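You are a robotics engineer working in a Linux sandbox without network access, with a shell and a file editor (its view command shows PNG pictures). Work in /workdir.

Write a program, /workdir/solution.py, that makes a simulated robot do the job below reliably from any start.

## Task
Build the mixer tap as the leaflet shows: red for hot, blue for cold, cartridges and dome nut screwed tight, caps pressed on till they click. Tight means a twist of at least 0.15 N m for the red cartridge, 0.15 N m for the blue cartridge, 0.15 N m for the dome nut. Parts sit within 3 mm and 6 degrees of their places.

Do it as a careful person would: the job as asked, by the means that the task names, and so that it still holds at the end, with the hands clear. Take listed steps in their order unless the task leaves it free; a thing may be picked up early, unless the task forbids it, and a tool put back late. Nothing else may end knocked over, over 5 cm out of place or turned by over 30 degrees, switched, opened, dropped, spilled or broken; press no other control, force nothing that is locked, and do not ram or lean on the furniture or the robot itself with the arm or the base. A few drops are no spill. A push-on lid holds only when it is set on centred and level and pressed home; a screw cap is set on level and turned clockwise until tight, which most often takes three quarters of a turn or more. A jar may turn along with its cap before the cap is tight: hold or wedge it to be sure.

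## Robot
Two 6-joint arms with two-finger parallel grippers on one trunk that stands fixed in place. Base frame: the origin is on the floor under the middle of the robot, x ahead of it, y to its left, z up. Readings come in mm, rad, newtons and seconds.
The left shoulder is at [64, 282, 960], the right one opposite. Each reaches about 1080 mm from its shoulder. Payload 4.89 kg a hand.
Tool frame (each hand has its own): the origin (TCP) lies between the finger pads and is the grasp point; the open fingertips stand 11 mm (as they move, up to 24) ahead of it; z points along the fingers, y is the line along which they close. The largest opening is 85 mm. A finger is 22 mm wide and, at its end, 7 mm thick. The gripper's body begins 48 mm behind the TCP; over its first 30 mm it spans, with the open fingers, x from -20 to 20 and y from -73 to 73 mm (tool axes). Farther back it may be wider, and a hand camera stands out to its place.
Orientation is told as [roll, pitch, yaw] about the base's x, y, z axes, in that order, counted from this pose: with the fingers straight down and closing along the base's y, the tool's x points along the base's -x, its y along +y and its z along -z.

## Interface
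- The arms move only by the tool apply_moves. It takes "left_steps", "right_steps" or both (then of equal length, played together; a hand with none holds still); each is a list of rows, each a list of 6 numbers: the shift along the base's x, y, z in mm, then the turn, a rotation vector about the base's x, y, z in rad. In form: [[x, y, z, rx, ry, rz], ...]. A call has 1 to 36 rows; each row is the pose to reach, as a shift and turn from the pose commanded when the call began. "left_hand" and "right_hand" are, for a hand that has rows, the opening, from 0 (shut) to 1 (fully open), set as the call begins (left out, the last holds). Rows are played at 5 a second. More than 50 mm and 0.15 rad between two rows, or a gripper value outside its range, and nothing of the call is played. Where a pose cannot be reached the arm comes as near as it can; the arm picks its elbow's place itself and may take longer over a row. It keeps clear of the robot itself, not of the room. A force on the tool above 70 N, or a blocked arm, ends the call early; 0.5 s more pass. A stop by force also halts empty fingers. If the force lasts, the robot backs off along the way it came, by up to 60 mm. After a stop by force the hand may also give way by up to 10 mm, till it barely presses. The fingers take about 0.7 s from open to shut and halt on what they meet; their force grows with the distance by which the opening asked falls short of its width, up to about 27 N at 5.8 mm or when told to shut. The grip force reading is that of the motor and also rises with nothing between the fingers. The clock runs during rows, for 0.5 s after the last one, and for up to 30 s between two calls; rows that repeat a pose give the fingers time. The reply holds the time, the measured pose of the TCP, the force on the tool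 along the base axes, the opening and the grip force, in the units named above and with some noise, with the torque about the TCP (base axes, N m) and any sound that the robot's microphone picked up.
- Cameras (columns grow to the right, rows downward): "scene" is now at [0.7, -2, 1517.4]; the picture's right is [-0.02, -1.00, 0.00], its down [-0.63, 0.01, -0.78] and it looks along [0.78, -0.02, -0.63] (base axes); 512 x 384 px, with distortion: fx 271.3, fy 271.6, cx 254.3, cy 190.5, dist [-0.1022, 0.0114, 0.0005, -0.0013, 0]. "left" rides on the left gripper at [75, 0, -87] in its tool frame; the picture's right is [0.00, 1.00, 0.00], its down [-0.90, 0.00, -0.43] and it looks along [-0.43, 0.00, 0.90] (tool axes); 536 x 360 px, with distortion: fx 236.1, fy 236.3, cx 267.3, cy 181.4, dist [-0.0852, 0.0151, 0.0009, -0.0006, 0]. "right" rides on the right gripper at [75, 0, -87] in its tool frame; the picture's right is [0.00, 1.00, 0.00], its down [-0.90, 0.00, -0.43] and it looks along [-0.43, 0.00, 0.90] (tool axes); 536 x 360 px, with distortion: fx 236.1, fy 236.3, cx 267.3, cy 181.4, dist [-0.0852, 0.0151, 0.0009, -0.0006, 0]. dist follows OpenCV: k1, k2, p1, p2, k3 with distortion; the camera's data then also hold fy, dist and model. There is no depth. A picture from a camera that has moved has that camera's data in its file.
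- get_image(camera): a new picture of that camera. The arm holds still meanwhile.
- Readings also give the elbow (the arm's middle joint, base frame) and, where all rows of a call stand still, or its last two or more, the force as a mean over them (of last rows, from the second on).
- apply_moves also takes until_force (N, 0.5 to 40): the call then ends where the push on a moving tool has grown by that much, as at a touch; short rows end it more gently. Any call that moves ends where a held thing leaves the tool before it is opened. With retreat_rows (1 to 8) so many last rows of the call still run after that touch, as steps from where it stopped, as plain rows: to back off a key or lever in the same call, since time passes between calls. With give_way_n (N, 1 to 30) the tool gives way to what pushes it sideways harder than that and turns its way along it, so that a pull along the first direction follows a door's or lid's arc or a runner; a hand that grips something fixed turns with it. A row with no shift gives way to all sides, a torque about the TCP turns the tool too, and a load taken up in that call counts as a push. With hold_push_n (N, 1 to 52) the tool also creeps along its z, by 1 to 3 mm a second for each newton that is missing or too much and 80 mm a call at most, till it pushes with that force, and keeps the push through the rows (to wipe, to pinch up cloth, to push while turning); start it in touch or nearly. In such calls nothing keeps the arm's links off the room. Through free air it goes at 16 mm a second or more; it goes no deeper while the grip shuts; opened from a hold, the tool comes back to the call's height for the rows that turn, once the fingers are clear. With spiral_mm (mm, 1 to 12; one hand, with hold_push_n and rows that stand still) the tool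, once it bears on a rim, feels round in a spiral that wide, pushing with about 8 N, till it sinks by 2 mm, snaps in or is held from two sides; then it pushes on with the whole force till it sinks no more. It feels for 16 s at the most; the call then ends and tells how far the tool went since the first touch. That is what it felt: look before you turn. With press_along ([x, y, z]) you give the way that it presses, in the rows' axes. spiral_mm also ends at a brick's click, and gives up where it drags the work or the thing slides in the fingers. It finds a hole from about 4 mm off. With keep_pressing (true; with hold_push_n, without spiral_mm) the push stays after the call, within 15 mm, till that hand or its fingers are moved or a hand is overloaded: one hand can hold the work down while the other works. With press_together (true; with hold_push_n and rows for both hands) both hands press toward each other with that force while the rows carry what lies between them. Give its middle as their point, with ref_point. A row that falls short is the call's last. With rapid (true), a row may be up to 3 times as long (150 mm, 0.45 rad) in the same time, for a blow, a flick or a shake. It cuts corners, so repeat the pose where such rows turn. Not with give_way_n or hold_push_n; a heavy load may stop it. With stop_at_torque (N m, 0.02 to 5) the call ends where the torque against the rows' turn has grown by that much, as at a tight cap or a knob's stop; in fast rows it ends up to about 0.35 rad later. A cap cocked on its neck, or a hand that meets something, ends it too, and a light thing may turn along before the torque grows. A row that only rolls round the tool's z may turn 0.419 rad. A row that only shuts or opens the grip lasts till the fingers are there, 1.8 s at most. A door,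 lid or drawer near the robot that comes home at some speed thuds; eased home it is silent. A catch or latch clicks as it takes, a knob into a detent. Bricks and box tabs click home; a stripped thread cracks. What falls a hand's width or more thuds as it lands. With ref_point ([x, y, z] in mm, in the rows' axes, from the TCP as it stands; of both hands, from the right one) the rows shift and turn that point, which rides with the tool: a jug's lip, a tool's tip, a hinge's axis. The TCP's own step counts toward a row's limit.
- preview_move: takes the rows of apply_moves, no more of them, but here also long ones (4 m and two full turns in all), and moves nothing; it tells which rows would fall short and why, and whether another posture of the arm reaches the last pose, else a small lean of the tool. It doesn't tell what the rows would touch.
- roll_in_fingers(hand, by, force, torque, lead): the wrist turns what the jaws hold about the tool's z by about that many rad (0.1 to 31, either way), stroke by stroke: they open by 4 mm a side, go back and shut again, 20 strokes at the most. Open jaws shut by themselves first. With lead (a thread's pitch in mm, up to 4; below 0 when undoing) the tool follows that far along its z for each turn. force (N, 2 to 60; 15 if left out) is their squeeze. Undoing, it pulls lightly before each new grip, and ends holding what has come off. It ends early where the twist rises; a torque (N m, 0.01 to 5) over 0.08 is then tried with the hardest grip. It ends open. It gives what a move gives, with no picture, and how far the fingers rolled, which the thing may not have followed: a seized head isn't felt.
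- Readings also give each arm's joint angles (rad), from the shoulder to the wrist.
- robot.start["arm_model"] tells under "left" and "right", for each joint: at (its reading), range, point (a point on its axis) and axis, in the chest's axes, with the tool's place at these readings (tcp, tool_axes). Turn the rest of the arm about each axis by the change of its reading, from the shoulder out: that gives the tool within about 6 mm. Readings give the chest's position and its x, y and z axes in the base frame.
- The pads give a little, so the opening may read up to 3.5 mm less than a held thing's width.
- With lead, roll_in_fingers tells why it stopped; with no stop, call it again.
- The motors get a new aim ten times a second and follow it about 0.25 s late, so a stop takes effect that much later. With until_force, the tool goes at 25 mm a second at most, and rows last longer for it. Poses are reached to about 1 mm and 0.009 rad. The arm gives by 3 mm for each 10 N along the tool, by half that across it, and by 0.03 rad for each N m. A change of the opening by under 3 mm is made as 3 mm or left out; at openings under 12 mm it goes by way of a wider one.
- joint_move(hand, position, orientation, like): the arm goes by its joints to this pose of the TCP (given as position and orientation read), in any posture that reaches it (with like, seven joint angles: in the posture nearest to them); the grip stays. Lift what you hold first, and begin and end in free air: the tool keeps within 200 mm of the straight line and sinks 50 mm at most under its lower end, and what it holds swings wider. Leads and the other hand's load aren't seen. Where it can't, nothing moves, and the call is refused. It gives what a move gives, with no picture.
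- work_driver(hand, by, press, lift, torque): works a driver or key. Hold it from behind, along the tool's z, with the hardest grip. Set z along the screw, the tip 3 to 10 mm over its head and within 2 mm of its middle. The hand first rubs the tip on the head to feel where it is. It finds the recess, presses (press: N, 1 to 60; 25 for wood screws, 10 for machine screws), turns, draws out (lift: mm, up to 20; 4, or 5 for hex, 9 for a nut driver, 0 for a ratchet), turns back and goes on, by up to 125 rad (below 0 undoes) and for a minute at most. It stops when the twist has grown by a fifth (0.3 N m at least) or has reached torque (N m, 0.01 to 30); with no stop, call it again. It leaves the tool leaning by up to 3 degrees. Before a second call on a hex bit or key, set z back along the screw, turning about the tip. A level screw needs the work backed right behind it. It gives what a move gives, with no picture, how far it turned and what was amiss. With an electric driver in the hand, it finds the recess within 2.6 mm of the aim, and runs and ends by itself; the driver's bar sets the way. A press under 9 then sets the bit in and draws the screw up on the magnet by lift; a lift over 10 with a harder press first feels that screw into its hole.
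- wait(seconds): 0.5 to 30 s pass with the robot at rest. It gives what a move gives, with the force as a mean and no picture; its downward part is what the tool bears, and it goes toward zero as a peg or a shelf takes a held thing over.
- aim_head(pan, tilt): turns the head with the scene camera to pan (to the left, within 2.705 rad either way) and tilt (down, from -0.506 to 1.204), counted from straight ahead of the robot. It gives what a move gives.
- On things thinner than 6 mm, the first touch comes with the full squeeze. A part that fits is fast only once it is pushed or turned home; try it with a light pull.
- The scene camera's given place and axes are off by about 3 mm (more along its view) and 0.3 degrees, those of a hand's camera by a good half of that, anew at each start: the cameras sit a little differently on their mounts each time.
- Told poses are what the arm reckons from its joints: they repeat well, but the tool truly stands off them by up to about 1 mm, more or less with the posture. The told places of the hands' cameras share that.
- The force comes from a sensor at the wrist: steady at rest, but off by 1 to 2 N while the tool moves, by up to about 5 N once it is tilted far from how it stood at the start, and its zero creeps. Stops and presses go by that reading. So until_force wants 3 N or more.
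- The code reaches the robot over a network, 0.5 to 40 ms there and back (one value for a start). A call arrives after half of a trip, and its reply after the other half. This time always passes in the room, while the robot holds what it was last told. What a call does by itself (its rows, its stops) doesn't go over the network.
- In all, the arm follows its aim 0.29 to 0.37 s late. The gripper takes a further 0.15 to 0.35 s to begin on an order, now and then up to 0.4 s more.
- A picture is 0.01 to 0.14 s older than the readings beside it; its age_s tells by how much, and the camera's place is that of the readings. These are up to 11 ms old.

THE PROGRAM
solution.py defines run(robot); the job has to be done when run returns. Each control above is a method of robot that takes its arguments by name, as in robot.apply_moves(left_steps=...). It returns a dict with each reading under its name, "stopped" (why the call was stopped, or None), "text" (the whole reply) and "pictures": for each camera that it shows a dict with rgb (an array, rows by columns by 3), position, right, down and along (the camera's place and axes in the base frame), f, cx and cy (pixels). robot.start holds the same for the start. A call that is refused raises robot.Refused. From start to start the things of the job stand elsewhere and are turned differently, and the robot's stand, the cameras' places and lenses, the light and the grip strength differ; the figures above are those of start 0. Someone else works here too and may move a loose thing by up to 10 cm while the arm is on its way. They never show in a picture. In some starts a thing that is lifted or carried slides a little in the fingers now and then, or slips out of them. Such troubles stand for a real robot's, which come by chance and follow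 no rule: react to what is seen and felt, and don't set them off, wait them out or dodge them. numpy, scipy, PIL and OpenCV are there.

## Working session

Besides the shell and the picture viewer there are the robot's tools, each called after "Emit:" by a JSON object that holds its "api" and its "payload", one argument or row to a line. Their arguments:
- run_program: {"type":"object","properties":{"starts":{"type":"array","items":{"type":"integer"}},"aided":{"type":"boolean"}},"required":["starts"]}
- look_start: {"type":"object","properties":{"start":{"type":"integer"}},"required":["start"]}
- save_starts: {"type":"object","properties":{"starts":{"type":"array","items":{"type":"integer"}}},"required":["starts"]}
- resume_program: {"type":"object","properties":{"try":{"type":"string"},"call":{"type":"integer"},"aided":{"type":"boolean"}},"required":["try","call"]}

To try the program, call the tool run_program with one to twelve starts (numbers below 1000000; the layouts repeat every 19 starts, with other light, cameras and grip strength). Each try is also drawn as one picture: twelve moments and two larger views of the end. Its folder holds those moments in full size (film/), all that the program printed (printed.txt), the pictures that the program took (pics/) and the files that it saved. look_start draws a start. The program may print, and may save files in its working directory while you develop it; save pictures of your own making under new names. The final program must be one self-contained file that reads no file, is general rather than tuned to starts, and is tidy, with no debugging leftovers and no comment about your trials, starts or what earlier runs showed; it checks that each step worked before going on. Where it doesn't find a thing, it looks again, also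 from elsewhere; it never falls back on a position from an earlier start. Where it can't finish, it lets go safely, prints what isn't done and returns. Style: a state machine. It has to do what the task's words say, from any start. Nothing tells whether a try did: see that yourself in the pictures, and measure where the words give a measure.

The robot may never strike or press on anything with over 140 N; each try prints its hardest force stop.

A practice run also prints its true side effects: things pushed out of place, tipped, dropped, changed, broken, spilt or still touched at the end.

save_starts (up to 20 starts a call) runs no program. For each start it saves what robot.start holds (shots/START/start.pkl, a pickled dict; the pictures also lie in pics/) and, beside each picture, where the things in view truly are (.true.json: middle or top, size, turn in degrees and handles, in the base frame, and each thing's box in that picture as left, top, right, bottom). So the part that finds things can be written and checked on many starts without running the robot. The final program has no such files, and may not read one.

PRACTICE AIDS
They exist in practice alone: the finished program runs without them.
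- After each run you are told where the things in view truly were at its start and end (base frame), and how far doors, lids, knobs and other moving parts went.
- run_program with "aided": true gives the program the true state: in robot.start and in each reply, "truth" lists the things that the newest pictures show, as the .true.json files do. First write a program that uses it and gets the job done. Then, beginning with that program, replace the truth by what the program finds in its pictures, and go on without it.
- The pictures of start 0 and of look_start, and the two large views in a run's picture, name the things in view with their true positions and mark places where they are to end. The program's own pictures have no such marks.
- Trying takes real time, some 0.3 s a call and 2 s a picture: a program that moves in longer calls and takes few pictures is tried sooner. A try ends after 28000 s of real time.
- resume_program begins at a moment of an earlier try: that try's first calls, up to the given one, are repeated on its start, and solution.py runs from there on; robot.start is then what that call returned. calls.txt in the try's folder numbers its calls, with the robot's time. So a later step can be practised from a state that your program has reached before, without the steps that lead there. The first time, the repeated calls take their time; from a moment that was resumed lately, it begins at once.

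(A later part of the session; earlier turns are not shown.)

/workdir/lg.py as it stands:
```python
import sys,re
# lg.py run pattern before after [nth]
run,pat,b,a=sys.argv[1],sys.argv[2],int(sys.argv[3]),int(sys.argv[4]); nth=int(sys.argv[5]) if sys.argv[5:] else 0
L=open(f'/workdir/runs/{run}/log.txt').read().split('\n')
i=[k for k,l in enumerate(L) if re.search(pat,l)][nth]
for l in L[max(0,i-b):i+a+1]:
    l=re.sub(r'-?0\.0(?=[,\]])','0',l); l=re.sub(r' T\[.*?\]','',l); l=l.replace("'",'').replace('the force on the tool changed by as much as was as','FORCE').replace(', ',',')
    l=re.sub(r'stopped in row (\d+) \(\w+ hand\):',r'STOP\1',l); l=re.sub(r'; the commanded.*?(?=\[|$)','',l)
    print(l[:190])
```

```bash
cd /workdir && ls && wc -l src/* && cat build.sh && python lg.py 031_start72 "steps farther" 25 3
```

```text
__pycache__
all.pkl
ba.py
ba2.py
build.sh
cart.pkl
chk.py
core.py
cstat.py
dr.py
ds.py
exp_head.py
final_v1.py
fits.pkl
fits_far.pkl
fits_near.pkl
geo.py
h.py
hk.py
hook_drop.py
hook_err.py
hook_real.py
hook_rec.py
hook_spout.py
hook_tmp.py
hook_twist.py
ld.py
lg.py
lib0.py
lk.py
mkres.py
mos.py
nutset.pkl
pics
pj.py
plan19.py
plan_any.py
reach.py
rect.py
rims.py
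rl.py
rs.py
runs
shots
slides.py
solution.py
src
src_v1
src_v2
src_v3
src_v4
src_v5
start0
sub.py
sum.py
t_all.py
t_bore.py
t_c1.py
t_cart.py
t_cart2.py
t_cart3.py
t_close.py
t_coarse.py
t_drops.py
t_fine.py
t_fit.py
t_h1.py
t_h2.py
t_h3.py
t_hand.py
t_look.py
t_mask.py
t_n2.py
t_nut.py
t_nutview.py
t_p1.py
t_parts.py
t_right.py
t_s1.py
t_sites.py
t_tune.py
tr8.py
v1.py
   279 src/a_model.py
   180 src/b_arm.py
   186 src/c_see.py
   149 src/d_plan.py
   242 src/e_parts.py
   254 src/e_tumbled.py
   707 src/f_job.py
    68 src/z_dev.py
  2065 total
#!/bin/bash
# build.sh final | dev [FIRST] [hookfile]
cd /workdir/src
if [ "$1" = final ]; then cat [a-y]_*.py > ../solution.py
else (cat [a-y]_*.py; echo "CALL0 = 0; FIRST = ${2:-0}"; cat z_dev.py; [ -n "$3" ] && cat ../$3) > ../solution.py; fi
python -m py_compile ../solution.py
174 t340.4 r 2r [0,0.1,5.6,0,0,0]  > [801.2,-71.9,1013.1] [0.002,-0.448,-0.232] F[-0.3,0.5,-0.8] w0.0  
175 t342.8 r 9r [1.9,-7.0,14.1,0,0,1.0] {right_hand: 0.0} > [803.2,-79.0,1027.0] [-0.002,-0.45,0.773] F[0.5,-0.6,0.5] w0.0  
176 t343.9 r 2r [-0.1,0,-19.4,0,0,0]  > [803.1,-78.9,1008.3] [-0.002,-0.45,0.773] F[-0.2,-0.4,1.2] w0.0  
177 pic #46 
178 t345.0 r 2r [0.2,0,5.5,0,0,0]  > [803.0,-79.3,1013.4] [-0.002,-0.45,0.773] F[0.3,-0.6,0.4] w0.0  
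179 t347.5 r 9r [6.6,-2.0,14.0,0,0,1.0] {right_hand: 0.0} > [809.3,-81.2,1027.9] [-0.002,-0.449,1.775] F[0.4,-0.5,1.5] w0.0  
180 t348.5 r 2r [0.1,0,-19.6,0,0,0]  > [809.5,-81.2,1008.2] [-0.002,-0.45,1.773] F[0.3,-0.7,1.7] w0.0  
181 pic #47 
182 t349.6 r 2r [-0.1,-0.2,5.5,0,0,0]  > [809.5,-81.0,1013.4] [-0.001,-0.449,1.773] F[0.4,-0.5,0.9] w0.0  
183 t351.7 r 7r [-3.8,9.3,14.0,-0.2,-0.1,0.7] {right_hand: 0.0} > [805.3,-71.6,1027.8] [0,-0.253,2.473] F[0.1,-0.2,0.4] w0.0  
184 t352.8 r 2r [0.1,0,-6.7,0,0,0]  > [805.9,-71.7,1020.8] [0,-0.253,2.471] F[0.1,-0.1,1.0] w0.0  
185 pic #48 
# Step 3,red cartridge: it does not stand free in a tray
== fetch 2 red cartridge
186 t360.9 r 20r [-355.8,-348.2,99.7,-0.3,0.1,-2.5]  > [450.1,-419.9,1120.5] [0.002,0.002,-0.002] F[-0.1,0.2,0.3] w0.0  
187 t364.8 l 16r [359.7,-494.0,-107.2,-0.5,-0.4,-1.7] {left_hand: 0.49} > [808.7,-74.5,1013.6] [0.002,-0.611,-1.744] F[-0.5,1.8,-0.7] w42.1  
188 t368.2 l 14r [0.2,0.1,-61.2,0,0,0] {until_force: 5} > [809.2,-74.1,951.9] [0,-0.611,-1.752] F[-0.4,1.0,-0.6] w42.1  
189 t370.9 l 10r [0,0,-12.0,0,0,0] {until_force: 4} > [809.2,-74.1,939.7] [0,-0.611,-1.752] F[-0.5,1.5,-0.9] w42.1  
190 t373.2 l 1r [0,0,0,0,0,0] {left_hand: 0.0} > [809.4,-73.5,941.2] [0.002,-0.611,-1.752] F[-0.5,2.5,1.8] w27.3  
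== stand_up 2 red cartridge
191 t375.3 l 7r [0.2,0.7,21.2,0,0,0] {until_force: 10} > [809.4,-73.5,961.4] [0,-0.611,-1.752] F[-0.3,1.2,-1.5] w26.9  
192 t377.4 l 7r [0,0,116.8,0,0,0]  > [808.7,-73.8,1078.0] [0,-0.611,-1.751] F[-0.4,1.5,-1.6] w26.9  
193 t382.0 l 22r [-139.3,-195.4,0,1.3,-1.1,-0.8]  > [669.8,-269.3,1078.2] [-0.007,0.894,-2.798] F[-0.7,0.5,-0.4] w26.9  [left hand out of reach,approached as far as the arm can: row 20 (row 
194 t384.9 l 35r [0,0.1,-166.9,0,0,0] {until_force: 5} > [669.8,-268.9,1028.6] [0.002,0.819,-2.793] F[-1.3,0.1,-0.3] w26.9  [left hand out of reach,approached as far as the arm can: row 11 (
195 t385.8 l 3r [0,0,-8.3,0,0,0] {until_force: 5} > [669.9,-268.9,1028.6] [0.002,0.819,-2.791] F[-1.2,-0.1,-0.2] w26.9  [left hand out of reach,approached as far as the arm can: row 1 (row 1
# Step 3,red cartridge: row 1 steps farther than a row can; nothing moved
== recover 2 red cartridge
# Step 3,red cartridge: row 1 steps farther than a row can; nothing moved
== recover 2 red cartridge
```

```bash
cd /workdir && cat src/a_model.py src/b_arm.py
```

```text
"""Assembles a mixer tap with two arms.

Lengths are in mm and angles in rad. x and y are those of the base frame; heights count from the worktop.
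"""
import math
from collections import namedtuple
from contextlib import suppress
from dataclasses import dataclass, replace
from enum import Enum, auto
from functools import cache
from itertools import islice, product

import cv2
import numpy as np
from scipy import ndimage
from scipy.optimize import least_squares
from scipy.spatial.transform import Rotation

# ---------------------------------------------------------------- the tap

TRAY_FLOOR, TRAY_RIM, RIM_WIDTH = 4.0, 12.0, 4.0
TRAY_LENGTH, TRAY_DEPTH = 250.0, 205.0
LEAFLET_FOOT, LEAFLET_DOUBT = 116.0, 10.0    # the leaflet stands so far behind the trays' middle, or this much more
LEAFLET_LEAN = 0.55
PLATE_TOP = 12.0
PLATE_LENGTH, PLATE_DEPTH, PLATE_MIDDLE = 210.0, 150.0, 34.5
DOT_HEIGHT = 12.4
DOT_SIZE = 22.0
DOT_TO_AXIS = 53.1
HOT, POST, COLD = -75.0, 0.0, 75.0
THREAD_LEAD = 1.5 / (2 * math.pi)
TUBE_RADIUS, TUBE_SLOPE = 8.5, 0.52


@dataclass(frozen=True, eq=False)
class Kind:
    """A sort of part. Its heights count from its foot."""
    name: str
    width: float            # between the fingers
    grip: float             # height of the fingertips
    columns: tuple          # the room it takes, as (offset along its heading, radius, top)
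    gauge: tuple            # when it is home, fingers that open this wide meet something at this height
    rest: float = TRAY_FLOOR
    stand: tuple = ()       # the columns of what it rests on in its tray
    slack: float = 16.0     # by how much the fingers open wider to come round it
    faces: int = 0          # ways round in which it can be gripped; 0 for any
    squeeze: float = 0.0    # the opening asked for to hold it
    short: float = 0.0      # how far above its seat the hand stops, to let go, screw or press
    thin: bool = False
    threaded: bool = False

    @property
    def height(self):
        return max(top for offset, _, top in self.columns if offset == 0)

    @property
    def opening(self):
        return self.width + self.slack


SEAL = Kind("rubber seal", 19, 2.5, ((0, 10, 8),), (0, 16), squeeze=16, short=13.5, thin=True)
RED_CARTRIDGE = Kind("red cartridge", 26, 10.0, ((0, 15, 19), (0, 11, 29), (0, 4, 65)), (14, 29),
                     stand=((0, 15, 6),), faces=6, short=5, threaded=True)
BLUE_CARTRIDGE = replace(RED_CARTRIDGE, name="blue cartridge")
COVER = Kind("chrome cover", 44, 8.0, ((0, 22, 28),), (15, 28))
HANDLE = Kind("tap handle", 46, 5.0, ((0, 23, 22),), (15, 22), faces=8)
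RED_CAP = Kind("red handle cap", 19, 3.5, ((0, 10, 13),), (0, 13), short=1.5, thin=True)
BLUE_CAP = replace(RED_CAP, name="blue handle cap")
RING = Kind("glide ring", 35, -1.0, ((0, 18, 5),), (26, 5), rest=12, stand=((0, 14, 3),), short=1, thin=True)
SPOUT = Kind("swivel spout", 35, 27.0, ((0, 18, 36), *((d, 10, min(70, 15 + d / 2)) for d in range(25, 150, 12))),
             (26, 36), stand=((0, 10, 32), (85, 12, 38)), slack=10, faces=2)
NUT = Kind("dome nut", 33, 4.0, ((0, 17, 22),), (0, 22), short=10, threaded=True)
CAPS = (RED_CAP, BLUE_CAP)

# One step of the leaflet: where along the body the part goes, and its foot's height at first touch and when home.
Step = namedtuple("Step", "kind place mouth seat")
LEAFLET = (
    Step(SEAL, HOT, 50, 34), Step(SEAL, COLD, 50, 34),
    Step(RED_CARTRIDGE, HOT, 50, 43.5), Step(BLUE_CARTRIDGE, COLD, 50, 43.5),
    Step(COVER, HOT, 108, 50), Step(COVER, COLD, 108, 50),
    Step(HANDLE, HOT, 108, 78), Step(HANDLE, COLD, 108, 78),
    Step(RED_CAP, HOT, 108, 101), Step(BLUE_CAP, COLD, 108, 101),
    Step(RING, POST, 105, 46), Step(SPOUT, POST, 105, 51), Step(RING, POST, 105, 87),
    Step(NUT, POST, 105, 92),
)
BODY_COLUMNS = ((HOT, 25, 50), (COLD, 25, 50), (-40, 18, 30), (40, 18, 30),
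                (POST, 18, 46), (POST, 10, 92), (POST, 4, 105))

# ---------------------------------------------------------------- geometry

UP = np.array([0.0, 0.0, 1.0])


def wrap(angle, period=2 * math.pi):
    return (angle + period / 2) % period - period / 2


def heading(angle):
    return np.array([math.cos(angle), math.sin(angle), 0.0])


def at_height(point, height):
    return np.array([point[0], point[1], height], float)


def apart(a, b):
    return math.hypot(a[0] - b[0], a[1] - b[1])


@dataclass(eq=False)
class Part:
    kind: Kind
    foot: np.ndarray
    yaw: float = 0.0
    score: float = 0.0

    def columns(self, shape=None):
        return [(*(self.foot + offset * heading(self.yaw))[:2], radius, self.foot[2] + top)
                for offset, radius, top in (self.kind.columns if shape is None else shape)]


class Slab(namedtuple("Slab", "at yaw length depth")):
    """A tray or the body's plate; at is the middle of the face that things rest on."""

    def inset(self, points):
        """How far inside the outline some points lie."""
        return np.minimum(self.length / 2 - abs((points - self.at) @ heading(self.yaw)),
                          self.depth / 2 - abs((points - self.at) @ heading(self.yaw + math.pi / 2)))

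    def outline(self, inset):
        along = (self.length / 2 - inset) * heading(self.yaw)
        across = (self.depth / 2 - inset) * heading(self.yaw + math.pi / 2)
        shares = np.linspace(-1, 1, 60)[:, None]
        return at_height(self.at, TRAY_RIM) + np.vstack([side * one + shares * other for side in (-1, 1)
                                                         for one, other in ((along, across), (across, along))])


class Body(namedtuple("Body", "x y yaw")):
    """The middle post's place, and the way from the hot side to the cold side."""

    def point(self, along, height, front=0.0):
        return at_height(self, height) + along * heading(self.yaw) + front * heading(self.front)

    @property
    def front(self):
        return self.yaw - math.pi / 2

    @property
    def plate(self):
        return Slab(self.point(POST, PLATE_TOP, PLATE_MIDDLE), self.yaw, PLATE_LENGTH, PLATE_DEPTH)

    def dots(self):
        return np.array([self.point(side, DOT_HEIGHT, DOT_TO_AXIS) for side in (HOT, COLD)])

    def columns(self):
        return [(*self.point(along, 0)[:2], radius, top) for along, radius, top in BODY_COLUMNS]


class Room(namedtuple("Room", "columns plate trays back")):
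    """What is in the hand's way: upright columns (x, y, radius, top), the plate, the trays and the leaflet at back."""

    def only(self, keep):
        return self._replace(columns=[column for column in self.columns if keep(column)])

    def gap(self, points):
        """The least gap between some points and the columns."""
        x, y, radius, top = np.reshape(self.columns, (-1, 4)).T
        beside = np.hypot(points[:, :1] - x, points[:, 1:2] - y) - radius
        return np.maximum(beside, points[:, 2:] - top).min(initial=math.inf)

    def ground(self, points, margin=0.0):
        """The height of the ground under some points, with its raised edges widened by a margin."""
        heights = np.where(self.plate.inset(points) > -margin, PLATE_TOP, 0.0)
        for tray in self.trays:
            inset = tray.inset(points)
            levels = np.select([inset > RIM_WIDTH + margin, inset > -margin], [TRAY_FLOOR, TRAY_RIM])
            heights = np.maximum(heights, levels)
        return heights

    def skyline(self, points):
        """The height of the ground or of what stands on it, under some points."""
        heights = self.ground(points)
        for x, y, radius, top in self.columns:
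            heights = np.maximum(heights, top * (np.hypot(points[..., 0] - x, points[..., 1] - y) < radius))
        return heights

    def holds(self, points, margin):
        """Whether some points lie on the stretch of worktop that the job takes up, and this far from the leaflet."""
        sides = [slab.at[1] for slab in (self.plate, *self.trays)]
        front = self.back - LEAFLET_FOOT - TRAY_DEPTH / 2 - 25
        return ((points[..., 0] > front) & (points[..., 0] < self.back + LEAFLET_DOUBT - margin)
                & (abs(points[..., 1] - (max(sides) + min(sides)) / 2) < (np.ptp(sides) + TRAY_LENGTH) / 2))

    def admits(self, points):
        return (points[:, 2] > np.maximum(self.ground(points, 2.0), (points[:, 0] - self.back) / LEAFLET_LEAN)).all()


class Pose(namedtuple("Pose", "at yaw tilt")):
    """A tool pose. The fingers close along a level line and lean by tilt towards the heading yaw."""

    @property
    def axes(self):
        c, s, ct, st = math.cos(self.yaw), math.sin(self.yaw), math.cos(self.tilt), math.sin(self.tilt)
        return np.array([[-c * ct, -s, c * st], [-s * ct, c, s * st], [-st, 0.0, -ct]])

    def carries(self, points):
        """Where points, given in the tool's axes, are."""
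        return self.at + points @ self.axes.T

    def raised(self, by):
        return self._replace(at=self.at + by * UP)

    def level_with(self, height):
        return self._replace(at=at_height(self.at, height))


def holding(foot, hold, yaw, tilt):
    """The pose that brings the point hold, given in the tool's axes, to foot."""
    return Pose(foot - Pose(None, yaw, tilt).axes @ hold, yaw, tilt)

# ---------------------------------------------------------------- the hand's shape


FINGER_HALF_WIDTH = 11.0
CAMERA_AT = np.array([75.0, 0.0, -87.0])
CAMERA_AXES = np.array([[0.0, 1.0, 0.0], [-0.903, 0.0, -0.43], [-0.43, 0.0, 0.903]]).T


def tip_length(opening):
    """How far the fingertips stand ahead of the TCP."""
    return math.sqrt(57.15 ** 2 - (opening / 2 - 4.9) ** 2) - 33.0


def tip_edge(opening, tilt):
    """The middle of the fingertips' lowest edge, in the tool's axes."""
    return np.array([FINGER_HALF_WIDTH * np.sign(tilt), 0.0, tip_length(opening)])


def finger_points(opening):
    inner, tip = opening / 2, tip_length(opening)
    knuckle = max(inner + 30, 62)
    outline = ((11, inner, 0), (11, inner + 7, 0), (11, inner + 7, 10), (11, inner + 7, 20), (11, inner + 8, 30),
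               (15, inner + 18, 40), (18, inner + 30, 50), (20, (inner + 30 + knuckle) / 2, 62), (20, knuckle, 75))
    return np.array([(across * x, side * y, tip - back) for x, y, back in outline
                     for side in (-1, 1) for across in (-1, -0.5, 0, 0.5, 1)])


def hand_points(opening):
    """Points on the outside of the fingers, the gripper's body, the wrist and the camera, in the tool's axes."""
    palm = [(x, y, -48) for x in (-20, 0, 20) for y in range(-40, 41, 10)]
    wrist = [radius * heading(a) - back * UP for a in np.arange(0, 2 * math.pi, 0.4)
             for radius, back in ((40, 78), (42, 110), (45, 150), (50, 190), (60, 240))]
    camera = [CAMERA_AT + (x, y, z) for x in (-20, -10, 0, 10, 20) for y in (-20, -10, 0, 10, 20) for z in (16, -20)]
    return np.vstack([finger_points(opening), palm, wrist, camera])


@cache
def closing_points(width, slack):
    """Points of the hand as it comes round a part, and of the fingers when they have closed on it."""
    return np.vstack([hand_points(width + slack), finger_points(width)])


def hand_pieces(opening):
    """Convex pieces that cover the hand in its own camera's picture."""
    inner, tip = opening / 2 - 1, tip_length(opening) + 1
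    finger = ((inner, tip), (inner + 9, tip), (inner + 15, tip - 32), (inner, tip - 32))
    link = ((inner, tip - 30), (inner + 25, tip - 32), (56, -58), (max(inner - 10, 0), -58))
    palm = ((0, -52), (40, -52), (40, -70), (0, -70))
    return [np.array([(x, side * y, z) for y, z in outline for x in (-12, 12)])
            for outline in (finger, link, palm) for side in (-1, 1)]


def nominal_hold(kind, tilt, raised=math.inf):
    """Where a part's foot, raised so far above the ground, lies in the tool's axes when it is well gripped."""
    lean = math.sin(tilt)
    across = (0.0 if kind is SPOUT else 14.0 if kind.thin else -6.0) * lean
    corner = max(kind.grip - 3.0 * abs(lean), 0.7 - raised)
    under_tips = kind.grip if kind is SPOUT else corner + FINGER_HALF_WIDTH * abs(lean) - across * lean
    return np.array([across, 0.0, tip_length(kind.width)]) - under_tips * Pose(None, 0.0, tilt).axes[2]

# ---------------------------------------------------------------- moving an arm


ROLL_LIMIT = 2.95
SPARE_REACH = 5.0
USUAL_WORKTOP = 860.0
STILL = np.zeros(6)


class Trouble(Exception):
    """Something kept a state from doing its work."""


class Slipped(Trouble):
    """What the fingers held has left them."""


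class Arm:
    def __init__(self, robot, side):
        self.robot, self.side = robot, side
        self.sign = 1.0 if side == "left" else -1.0
        self.reading = robot.start
        self.worktop = USUAL_WORKTOP
        self.mount, self.gains = np.zeros(6), np.ones(3)
        self.calibrated = self.parked = self.snapped = False
        self.aim_at, self.aim_axes, self.samples = self.position, self.axes, 0

    def set_worktop(self, height):
        self.aim_at = self.aim_at + (self.worktop - height) * UP
        self.worktop = height

    @property
    def position(self):
        return np.array(self.reading[self.side + "_position"], float) - self.worktop * UP

    @property
    def axes(self):
        return Rotation.from_euler("xyz", self.reading[self.side + "_orientation"]).as_matrix() * (-1, 1, -1)

    @property
    def pose(self):
        axes = self.axes
        return Pose(self.position, math.atan2(-axes[0, 1], axes[1, 1]), math.atan2(-axes[2, 0], -axes[2, 2]))

    @property
    def opening(self):
        return self.reading[self.side + "_grip_width"]

    @property
    def force(self):
        return np.array(self.reading[self.side + "_ft_force"], float)

    def twist_about(self, point):
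        """The torque on the tool about the upright line through a point."""
        return self.reading[self.side + "_wrist_torque"][2] + np.cross(self.position - point, self.force)[2] / 1000

    def posture(self, pose):
        """The reach to spare, the wrist's roll and the arm's bearing at a pose."""
        axes = pose.axes
        x, y, z = pose.at - 242.0 * axes[:, 2] - (60.0, 420.0 * self.sign, 960.0 - self.worktop)
        bearing = math.atan2(y, x) + math.asin(134.0 * self.sign / max(math.hypot(x, y), 140.0))
        c, s = math.cos(bearing), math.sin(bearing)
        link = np.array([-axes[2, 2] * c, -axes[2, 2] * s, axes[0, 2] * c + axes[1, 2] * s])
        link /= math.sqrt(link @ link)
        spare = 816.5 - math.hypot((x - 100 * link[0]) * c + (y - 100 * link[1]) * s, z - 100 * link[2])
        return spare, math.atan2(-link @ axes[:, 1], -link @ axes[:, 0]), bearing

    def reaches(self, *poses):
        return all(spare >= SPARE_REACH and abs(roll) <= ROLL_LIMIT for spare, roll, _ in map(self.posture, poses))

    def unwound(self, pose):
        """The pose's yaw, counted so that the way between two such yaws stays within the wrist's range."""
        _, roll, bearing = self.posture(pose)
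        return bearing + roll + wrap(pose.yaw - bearing - roll)

    def drawn_in(self, pose):
        """The pose, brought nearer to the shoulder as far as the reach demands."""
        for _ in range(4):
            spare, _, bearing = self.posture(pose)
            if spare < SPARE_REACH - 1:
                pose = pose._replace(at=pose.at + (spare - SPARE_REACH + 1) * heading(bearing))
        return pose

    def play(self, rows, opening=None, **options):
        """Plays rows, and tells whether they were stopped."""
        if opening is not None:
            options[self.side + "_hand"] = min(opening / 85.0, 1.0)
        self.reading = self.robot.apply_moves(**{self.side + "_steps": [list(map(float, r)) for r in rows]}, **options)
        self.parked = False
        self.snapped = self.snapped or "snap" in self.reading["text"]
        stopped = self.reading["stopped"] or ""
        if stopped or "hold_push_n" in options:
            self.aim_at, self.aim_axes, self.samples = self.position, self.axes, 0
        else:
            self.aim_at = self.aim_at + rows[-1][:3]
            self.aim_axes = Rotation.from_rotvec(rows[-1][3:]).as_matrix() @ self.aim_axes
        if "left the tool" in stopped:
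            raise Slipped("it slipped out of the fingers")
        return bool(stopped)

    def settle(self):
        """Takes a reading in free air into the belief of where the present command puts the tool."""
        self.samples = min(self.samples + 1, 5)
        self.aim_at = self.aim_at + (self.position - self.aim_at) / self.samples
        error = Rotation.from_matrix(self.axes @ self.aim_axes.T).as_rotvec()
        self.aim_axes = Rotation.from_rotvec(error / self.samples).as_matrix() @ self.aim_axes

    def follow(self, path, stride=45.0, turn=0.14, **options):
        """Goes along a finely drawn path of poses, and tells whether it was stopped."""
        places = np.array([pose.at for pose in path])
        axes = np.array([pose.axes for pose in path])
        done = 0
        while done < len(path):
            turns = Rotation.from_matrix(axes[done:] @ self.aim_axes.T).as_rotvec()
            shifts = np.hstack([places[done:] - self.aim_at, turns])
            rows, last = [], STILL
            for row, ahead in zip(shifts, [*shifts[1:], None]):
                done += 1
                if (ahead is None or np.linalg.norm((ahead - last)[:3]) > stride
                        or np.linalg.norm((ahead - last)[3:]) > turn):
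                    rows.append(row)
                    last = row
                    if len(rows) == 35 or np.linalg.norm(row[3:]) > 2.9:
                        break
            if self.play(rows + rows[-1:] * (done == len(path)), **options):
                return True
        return False

    def go(self, *goals, **options):
        """Goes straight from goal to goal, and tells whether it was stopped."""
        path, start = [], self.pose._replace(at=self.aim_at)
        for goal in goals:
            yaws = self.unwound(start), self.unwound(goal)
            count = int(np.linalg.norm(goal.at - start.at) * 4 / options.get("stride", 12)
                        + 40 * (abs(yaws[1] - yaws[0]) + abs(goal.tilt - start.tilt))) + 1
            path += [self.drawn_in(Pose(start.at + share * (goal.at - start.at), yaws[0] + share * (yaws[1] - yaws[0]),
                                        start.tilt + share * (goal.tilt - start.tilt)))
                     for share in np.arange(1, count + 1) / count]
            start = goal
        return self.follow(path, **options)

    def travel(self, *goals, **options):
        """Goes through what should be free air."""
        for _ in range(2):
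            if self.go(*goals, **options):
                break
            self.settle()
            if np.linalg.norm(self.position - self.drawn_in(goals[-1]).at) < 4:
                return
            goals, self.samples = goals[-1:], 0
            self.settle()
        raise Trouble(f"the {self.side} hand did not get where it was sent")

    def feel(self, goal, stride, force):
        """Goes gently to a goal, and tells whether it met something on the way."""
        return self.go(goal, stride=stride, until_force=force)

    def feel_round(self):
        """Bears down and feels in a small spiral for the way in."""
        free = self.force[2]
        self.play([STILL] * 4, hold_push_n=10, spiral_mm=4, press_along=[0, 0, -1])
        if self.force[2] - free > 3:
            self.play([np.r_[0.5 * (self.force[2] - free) * UP, 0, 0, 0]])
            self.aim_at = self.position

    def set_fingers(self, opening):
        """Opens or shuts the fingers. A soft part may be reported as lost while they close on it."""
        for rows in (1, 4, 4):
            with suppress(Slipped):
                return self.play([STILL] * rows, opening)

    def park(self):
        if not self.parked:
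            rest = Pose(np.array([450.0, 420.0 * self.sign, 260.0]), 0.0, 0.0)
            self.travel(self.pose.level_with(max(self.position[2], 190.0)), rest)
            self.parked = True

    def look(self):
        return View(self.robot.get_image(camera=self.side)["pictures"][self.side], self.worktop, self.mount, self.gains)
```

```bash
cd /workdir && cat src/f_job.py | head -380
```

```text
# ---------------------------------------------------------------- the job


MOST_SETBACKS = 12
MOST_TRIES = 2
MOST_STROKES = 60
HEIGHT_TOLERANCE = 2.5
HEADING_TOLERANCE = math.radians(2.5)
SNUG_TWIST, TIGHT_TWIST = 0.13, 0.26
CAP_PUSH = 20.0
SWINGS = (0.0, 0.4, -0.4, 0.8, -0.8, 1.3, -1.3)


class State(Enum):
    LOCATE = auto()
    CALIBRATE = auto()
    SURVEY = auto()
    CHOOSE = auto()
    SEARCH = auto()
    SIGHT = auto()
    APPROACH = auto()
    GRIP = auto()
    CARRY = auto()
    LOWER = auto()
    SEAT = auto()
    CLICK = auto()
    START_THREAD = auto()
    SCREW = auto()
    RELEASE = auto()
    CHECK = auto()
    RETAKE = auto()
    SQUARE = auto()
    ALIGN = auto()
    ADVANCE = auto()
    DROPPED = auto()
    HUNT = auto()
    INSPECT = auto()
    FETCH = auto()
    STAND_UP = auto()
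    RECOVER = auto()
    GIVE_UP = auto()
    END = auto()


class Job:
    """The state machine. Each state is the method of its name, which gives the next state."""

    def __init__(self, robot):
        self.robot = robot
        self.arms = [Arm(robot, "left"), Arm(robot, "right")]
        self.body = None
        self.trays = []
        self.loose = []         # the parts that lie about
        self.stands = []        # columns for what the parts rested on at first
        self.done = 0           # steps of the leaflet
        self.begin_step()

    def begin_step(self):
        self.setbacks = 0
        self.blocks = []        # columns for what the fingers have met
        self.tried = []         # where the hand has gone for the part
        self.hunted = []        # the spots at which it has been looked for as a fallen part
        self.leads = []         # where it may lie
        self.mistaken = []      # where it only seemed to lie
        self.fallen = None      # how it lies
        self.grasp = None
        self.hold = None        # where the held part's foot lies in the tool's axes
        self.turned = 0.0       # the held part's yaw from the tool's
        self.last_seen = None
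        self.placed = False     # whether the part may be on the tap
        self.fastened = False   # whether it has clicked or come tight
        self.level = 0.0        # its foot's height on the tap
        self.yaw = 0.0          # its yaw there

    def run(self):
        state = State.LOCATE
        while state is not State.END:
            try:
                state = getattr(self, state.name.lower())()
            except (Trouble, self.robot.Refused, ArithmeticError, ValueError) as trouble:
                remedy = State.DROPPED if isinstance(trouble, Slipped) and self.hold is not None else State.RECOVER
                state = State.END if state is State.GIVE_UP else self.setback(trouble, remedy)

    def setback(self, reason, remedy):
        print(f"Step {self.done + 1}, {self.kind.name}: {reason}")
        self.setbacks += 1
        return remedy if self.setbacks <= MOST_SETBACKS else State.GIVE_UP

    # -- what is where

    @property
    def step(self):
        return LEAFLET[self.done]

    @property
    def kind(self):
        return self.step.kind

    @property
    def target(self):
        """Where the hand takes the present part's foot."""
        return self.body.point(self.step.place, self.step.seat + self.kind.short)

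    @property
    def foot(self):
        """Where the held part's foot is."""
        return self.arm.position + self.arm.axes @ self.hold

    def tap_columns(self, steps):
        parts = [Part(step.kind, self.body.point(step.place, step.seat), self.body.front) for step in LEAFLET[:steps]]
        return self.body.columns() + [column for part in parts for column in part.columns()]

    def room(self, without=None):
        loose = [column for part in self.loose if part is not without for column in part.columns()]
        columns = self.tap_columns(self.done + self.placed) + self.stands + self.blocks + loose
        back = np.mean([slab.at[0] for slab in self.trays or [self.body.plate]]) + LEAFLET_FOOT
        return Room(columns, self.body.plate, self.trays, back)

    def tap_alone(self):
        return self.room()._replace(columns=self.tap_columns(self.done + self.placed))

    def around_target(self):
        return self.room().only(lambda column: apart(column, self.target) > 5)

    def beside_target(self):
        """What stands to either side of the present place, which leaves out the spout's arm."""
        return self.room().only(lambda column: abs((at_height(column, 0) - self.target) @ heading(self.body.yaw)) > 5)

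    @property
    def clear(self):
        """The height above which nothing stands."""
        return max(column[3] for column in self.room().columns) + 12

    def aloft(self, pose):
        hanging = 0.0 if self.hold is None else -(pose.axes @ self.hold)[2]
        return pose.level_with(self.clear + max(hanging, 36.0))

    def riding(self):
        """Points of the fingers and of what they hold, in the tool's axes."""
        points = [finger_points(self.arm.opening)]
        if self.hold is not None:
            axes = Pose(None, 0.0, self.grasp.pose.tilt).axes
            points += [self.hold + (offset * heading(self.turned) + radius * heading(a) + height * UP) @ axes
                       for offset, radius, top in self.kind.columns for a in np.arange(0, 6.2, 0.4)
                       for height in np.linspace(top - 20 if offset else 0, top, 4)]
        return np.vstack(points)

    def tries(self, point):
        return sum(apart(point, spot) < 10 for spot in self.tried)

    def candidates(self):
        return [part for part in self.loose if part.kind is self.kind and self.tries(part.foot) < MOST_TRIES]

    def spots(self):
        """Where to look for a part: where it was last, at the trays, round the tap and along the worktop."""
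        plate = self.body.point(POST, 0, PLATE_MIDDLE)
        row = [plate + (0, across, 0) for across in (0, 150, 300, 450, -150, -300, -450)]
        return [self.last_seen] * (self.last_seen is not None) + [tray.at for tray in self.trays] + row

    def unhunted(self):
        return [spot for spot in self.spots()
                if self.kind in SHAPES and all(apart(spot, old) > 40 for old in self.hunted)]

    def placing_pose(self):
        yaws = placing_yaws(self.kind, self.body, self.turned)
        cost, pose = best_pose(self.arm, self.kind.opening, self.target, self.hold, yaws, self.grasp.pose.tilt,
                               self.around_target(), self.step.mouth + 8 - self.target[2])
        if cost == math.inf:
            raise Trouble("the hand can't bring it to its place")
        return pose

    # -- moves

    def use(self, arm):
        for other in self.arms:
            if other is not arm:
                other.park()
        self.arm = arm

    def rise(self):
        above = self.aloft(self.arm.pose)
        if self.arm.position[2] < above.at[2] - 3:
            self.arm.travel(above, stride=20)

    def fly(self, goal, **options):
        """Rises clear of everything and goes to a pose up there."""
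        self.rise()
        self.arm.travel(goal, **options)

    def swing(self, axis, hold, last, tilt, lead, **options):
        """Swings the hand about a part's axis to the yaw last. Gives whether it was stopped and how far it turned."""
        arm = self.arm
        first = arm.unwound(arm.pose)
        path = [holding(at_height(axis, max(axis[2] + lead * (yaw - first), self.step.seat)), hold, yaw, tilt)
                for yaw in np.linspace(first, last, int(abs(last - first) / 0.005) + 2)[1:]]
        stopped = arm.follow(path, **options)
        return stopped, first - arm.unwound(arm.pose)

    def take(self, hold):
        """Notes that the fingers hold the part, so that where it has been looked for no longer counts."""
        self.hold, self.tried, self.hunted, self.mistaken = hold, [], [], []

    def note_blocks(self):
        """Notes that the fingertips have met something."""
        opening = self.arm.opening
        tips = np.array([(0, side * (opening / 2 + 3), tip_length(opening)) for side in (-1, 1)])
        self.blocks += [(x, y, 1, z + 3) for x, y, z in self.arm.pose.carries(tips)]

    def check_hold(self):
        if self.arm.opening < self.kind.width - 6:
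            raise Slipped("it slipped out of the fingers")

    def let_go(self):
        self.last_seen, self.yaw = self.foot, self.arm.pose.yaw + self.turned
        self.placed, self.hold = self.grasp.for_tap and apart(self.foot, self.target) < 50, None
        self.arm.set_fingers(self.kind.opening)

    def free_hand(self):
        """Leaves what the hand holds on the tap, or else where it came from."""
        arm = self.arm
        if self.hold is not None:
            if apart(self.foot, self.target) > 8 or self.foot[2] > self.step.mouth:
                back = holding(self.grasp.part.foot, self.hold, self.grasp.pose.yaw, self.grasp.pose.tilt)
                self.fly(self.aloft(back))
                arm.feel(back.raised(-3), 3.0, 5)
            self.let_go()
        elif self.body is not None and arm.position[2] < self.clear + 30:
            arm.set_fingers(max(arm.opening, self.kind.opening))

    # -- measurements

    def measure_body(self, near):
        """Measures the body with the working hand, from as near to a pose as it can. Tells whether that worked."""
        tried = []
        for pose in dot_lookouts(self.arm, self.aloft(near), self.body, self.riding(), self.tap_alone(), SWINGS):
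            if all(apart(pose.at, other.at) + 100 * abs(pose.yaw - other.yaw) > 60 for other in tried):
                tried.append(pose)
                self.fly(pose)
                view = self.arm.look()
                pixels = dot_pixels(view, self.body)
                body = None if pixels is None else fit_body(view, pixels, self.body)
                if body is not None:
                    self.body = body
                    return True
                if len(tried) == 5:
                    break
        return False

    def touch(self, pose, opening, force):
        """Comes down with the fingertips towards a pose. Gives how far above it they are stopped."""
        arm = self.arm
        self.fly(self.aloft(pose), opening=opening)
        if not arm.feel(pose.raised(10), 5.0, 5):
            arm.feel(pose.raised(-9 - 0.3 * force), 1.0, force)
        excess = arm.position[2] - pose.at[2]
        self.rise()
        return excess

    def look_down(self, point, swing=0.0):
        """Looks down on a spot with the hand on that side."""
        self.use(max(self.arms, key=lambda arm: arm.sign * point[1]))
        self.fly(overhead(self.arm, point, 200, swing), opening=0)
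        return self.arm.look()

    def look_round(self, point):
        """Looks closely at a point from all sides, with the hand on that side."""
        self.use(max(self.arms, key=lambda arm: arm.sign * point[1]))
        views = []
        for pose in close_lookouts(self.arm, point, self.room()):
            self.fly(pose.level_with(max(pose.at[2], self.clear + 50)), opening=0)
            self.arm.travel(pose, stride=20)
            views.append(self.arm.look())
        return views

    def note_parts(self, view):
        """Brings the list of loose parts up to date with a new picture."""
        finder = Finder(view, self.arm.opening, self.tap_columns(self.done))
        seen = [part for part in finder.parts(self.body)
                if part.kind.stand or all(apart(part.foot, stand) > stand[2] for stand in self.stands)]
        for old in self.loose:
            twin = next((new for new in seen if apart(new.foot, old.foot) < 15), None)
            if twin is None and (not finder.would_show(old) or finder.find_again(old, 3)):
                seen.append(old)
            elif twin is not None and twin.kind is not old.kind:
                outranks = list(LOOKS).index(old.kind) < list(LOOKS).index(twin.kind) and finder.find_again(old, 3)
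                if outranks or not finder.would_show(twin):
                    seen[seen.index(twin)] = old
        self.loose = seen

    def spout_heading(self):
        hub = self.body.point(POST, next(step.seat for step in LEAFLET if step.kind is SPOUT))
        for swing in SWINGS[:5]:
            self.fly(overhead(self.arm, hub + 50 * heading(self.body.front), self.clear + 70, swing), opening=0)
            yaw, score = Finder(self.arm.look(), 0).best_yaw(SPOUT, hub)
            if score > LOOKS[SPOUT].least:
                return hub, yaw
        raise Trouble("the spout's arm can't be seen")

    # -- states

    def locate(self):
        """Finds the body and the trays with the head's camera."""
        for arm in self.arms:
            arm.park()
        for pan in (0.0, 0.35, -0.35):
            self.robot.aim_head(pan=pan, tilt=0.7)
            scene = View(self.robot.get_image(camera="scene")["pictures"]["scene"], USUAL_WORKTOP)
            body, self.trays = find_body(scene), find_trays(scene) or self.trays
            if body is not None:
                self.body = body
                break
        if self.body is None:
            return self.setback("the mixer body can't be found", State.GIVE_UP)
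        return State.CALIBRATE

    def calibrate(self):
        """Finds how a hand's camera sits, and how high the worktop is for that arm."""
        arm = next((arm for arm in self.arms if not arm.calibrated), None)
        if arm is None:
            return State.CHECK if self.placed else State.SURVEY
        self.use(arm)
        middle = at_height(self.body.dots().mean(0), 165)
        bearing = arm.posture(Pose(middle, 0.0, 0.0))[2]
        shots = []
        for yaw in bearing + np.array([-2.5, -1.25, 0.0, 1.25, 2.5]):
            near = Pose(middle + 40 * heading(yaw), yaw, 0.0)
            pose = next(dot_lookouts(arm, near, self.body, finger_points(0), self.tap_alone(), SWINGS[:3]), None)
            if pose is not None:
                self.fly(pose, opening=0)
                view = arm.look()
                pixels = dot_pixels(view, self.body)
                if pixels is not None:
                    shots.append((view.picture, pixels))
        if len(shots) < 3:
            raise Trouble("the body's dots can't be seen")
        _, body, worktop, misfit = fit_mount(shots, self.body, arm.worktop, 30.0)
        if misfit > 0.6 + 0.1 * self.setbacks:
            raise Trouble("the pictures of the body don't agree")
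        self.body = body
        arm.set_worktop(worktop)
        excess = self.touch(touching_pose(arm, body.point(POST, PLATE_TOP, 80), 0, ANY_YAW, self.room()), 0, 4)
        if abs(excess) > 8:
            raise Trouble("the plate is not felt where it was seen")
        arm.set_worktop(worktop + excess)
        arm.mount, self.body, _, _ = fit_mount(shots, body, arm.worktop, 0.01)
        arm.gains = colour_gains([View(picture, arm.worktop, arm.mount) for picture, _ in shots], self.body)
        arm.calibrated = True
        return State.CALIBRATE

    def survey(self):
        self.trays.sort(key=lambda tray: -self.arm.sign * tray.at[1])
        for index, tray in enumerate(self.trays):
            view = self.look_down(tray.at)
            self.trays[index] = fit_tray(view, tray)
            self.note_parts(view)
        self.stands = self.stands or [column for part in self.loose for column in part.columns(part.kind.stand)]
        return State.CHOOSE

    def choose(self):
        """Picks out a part for this step, rather a clear match in a tray than a doubtful one beside it."""
        grasps = [plan_grasp(self.arms, part, self.body, self.target, self.room(part), self.clear)
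                  for part in self.candidates()]
        if not grasps:
            return State.SEARCH
        self.grasp = min(grasps, key=lambda grasp: grasp.cost + 40 * (grasp.part.foot[2] == 0) - 30 * grasp.part.score)
        if self.grasp.arm is None:
            self.blocks, self.last_seen = [], self.grasp.part.foot
            self.tried.append(self.last_seen)
            return self.setback("no hand can take it", State.HUNT)
        self.use(self.grasp.arm)
        return State.SIGHT

    def sight(self):
        """Measures the body with the arm that will bring the part, standing much as it will then."""
        if not self.measure_body(self.grasp.placing):
            raise Trouble("the body's dots can't be seen")
        return State.APPROACH
```

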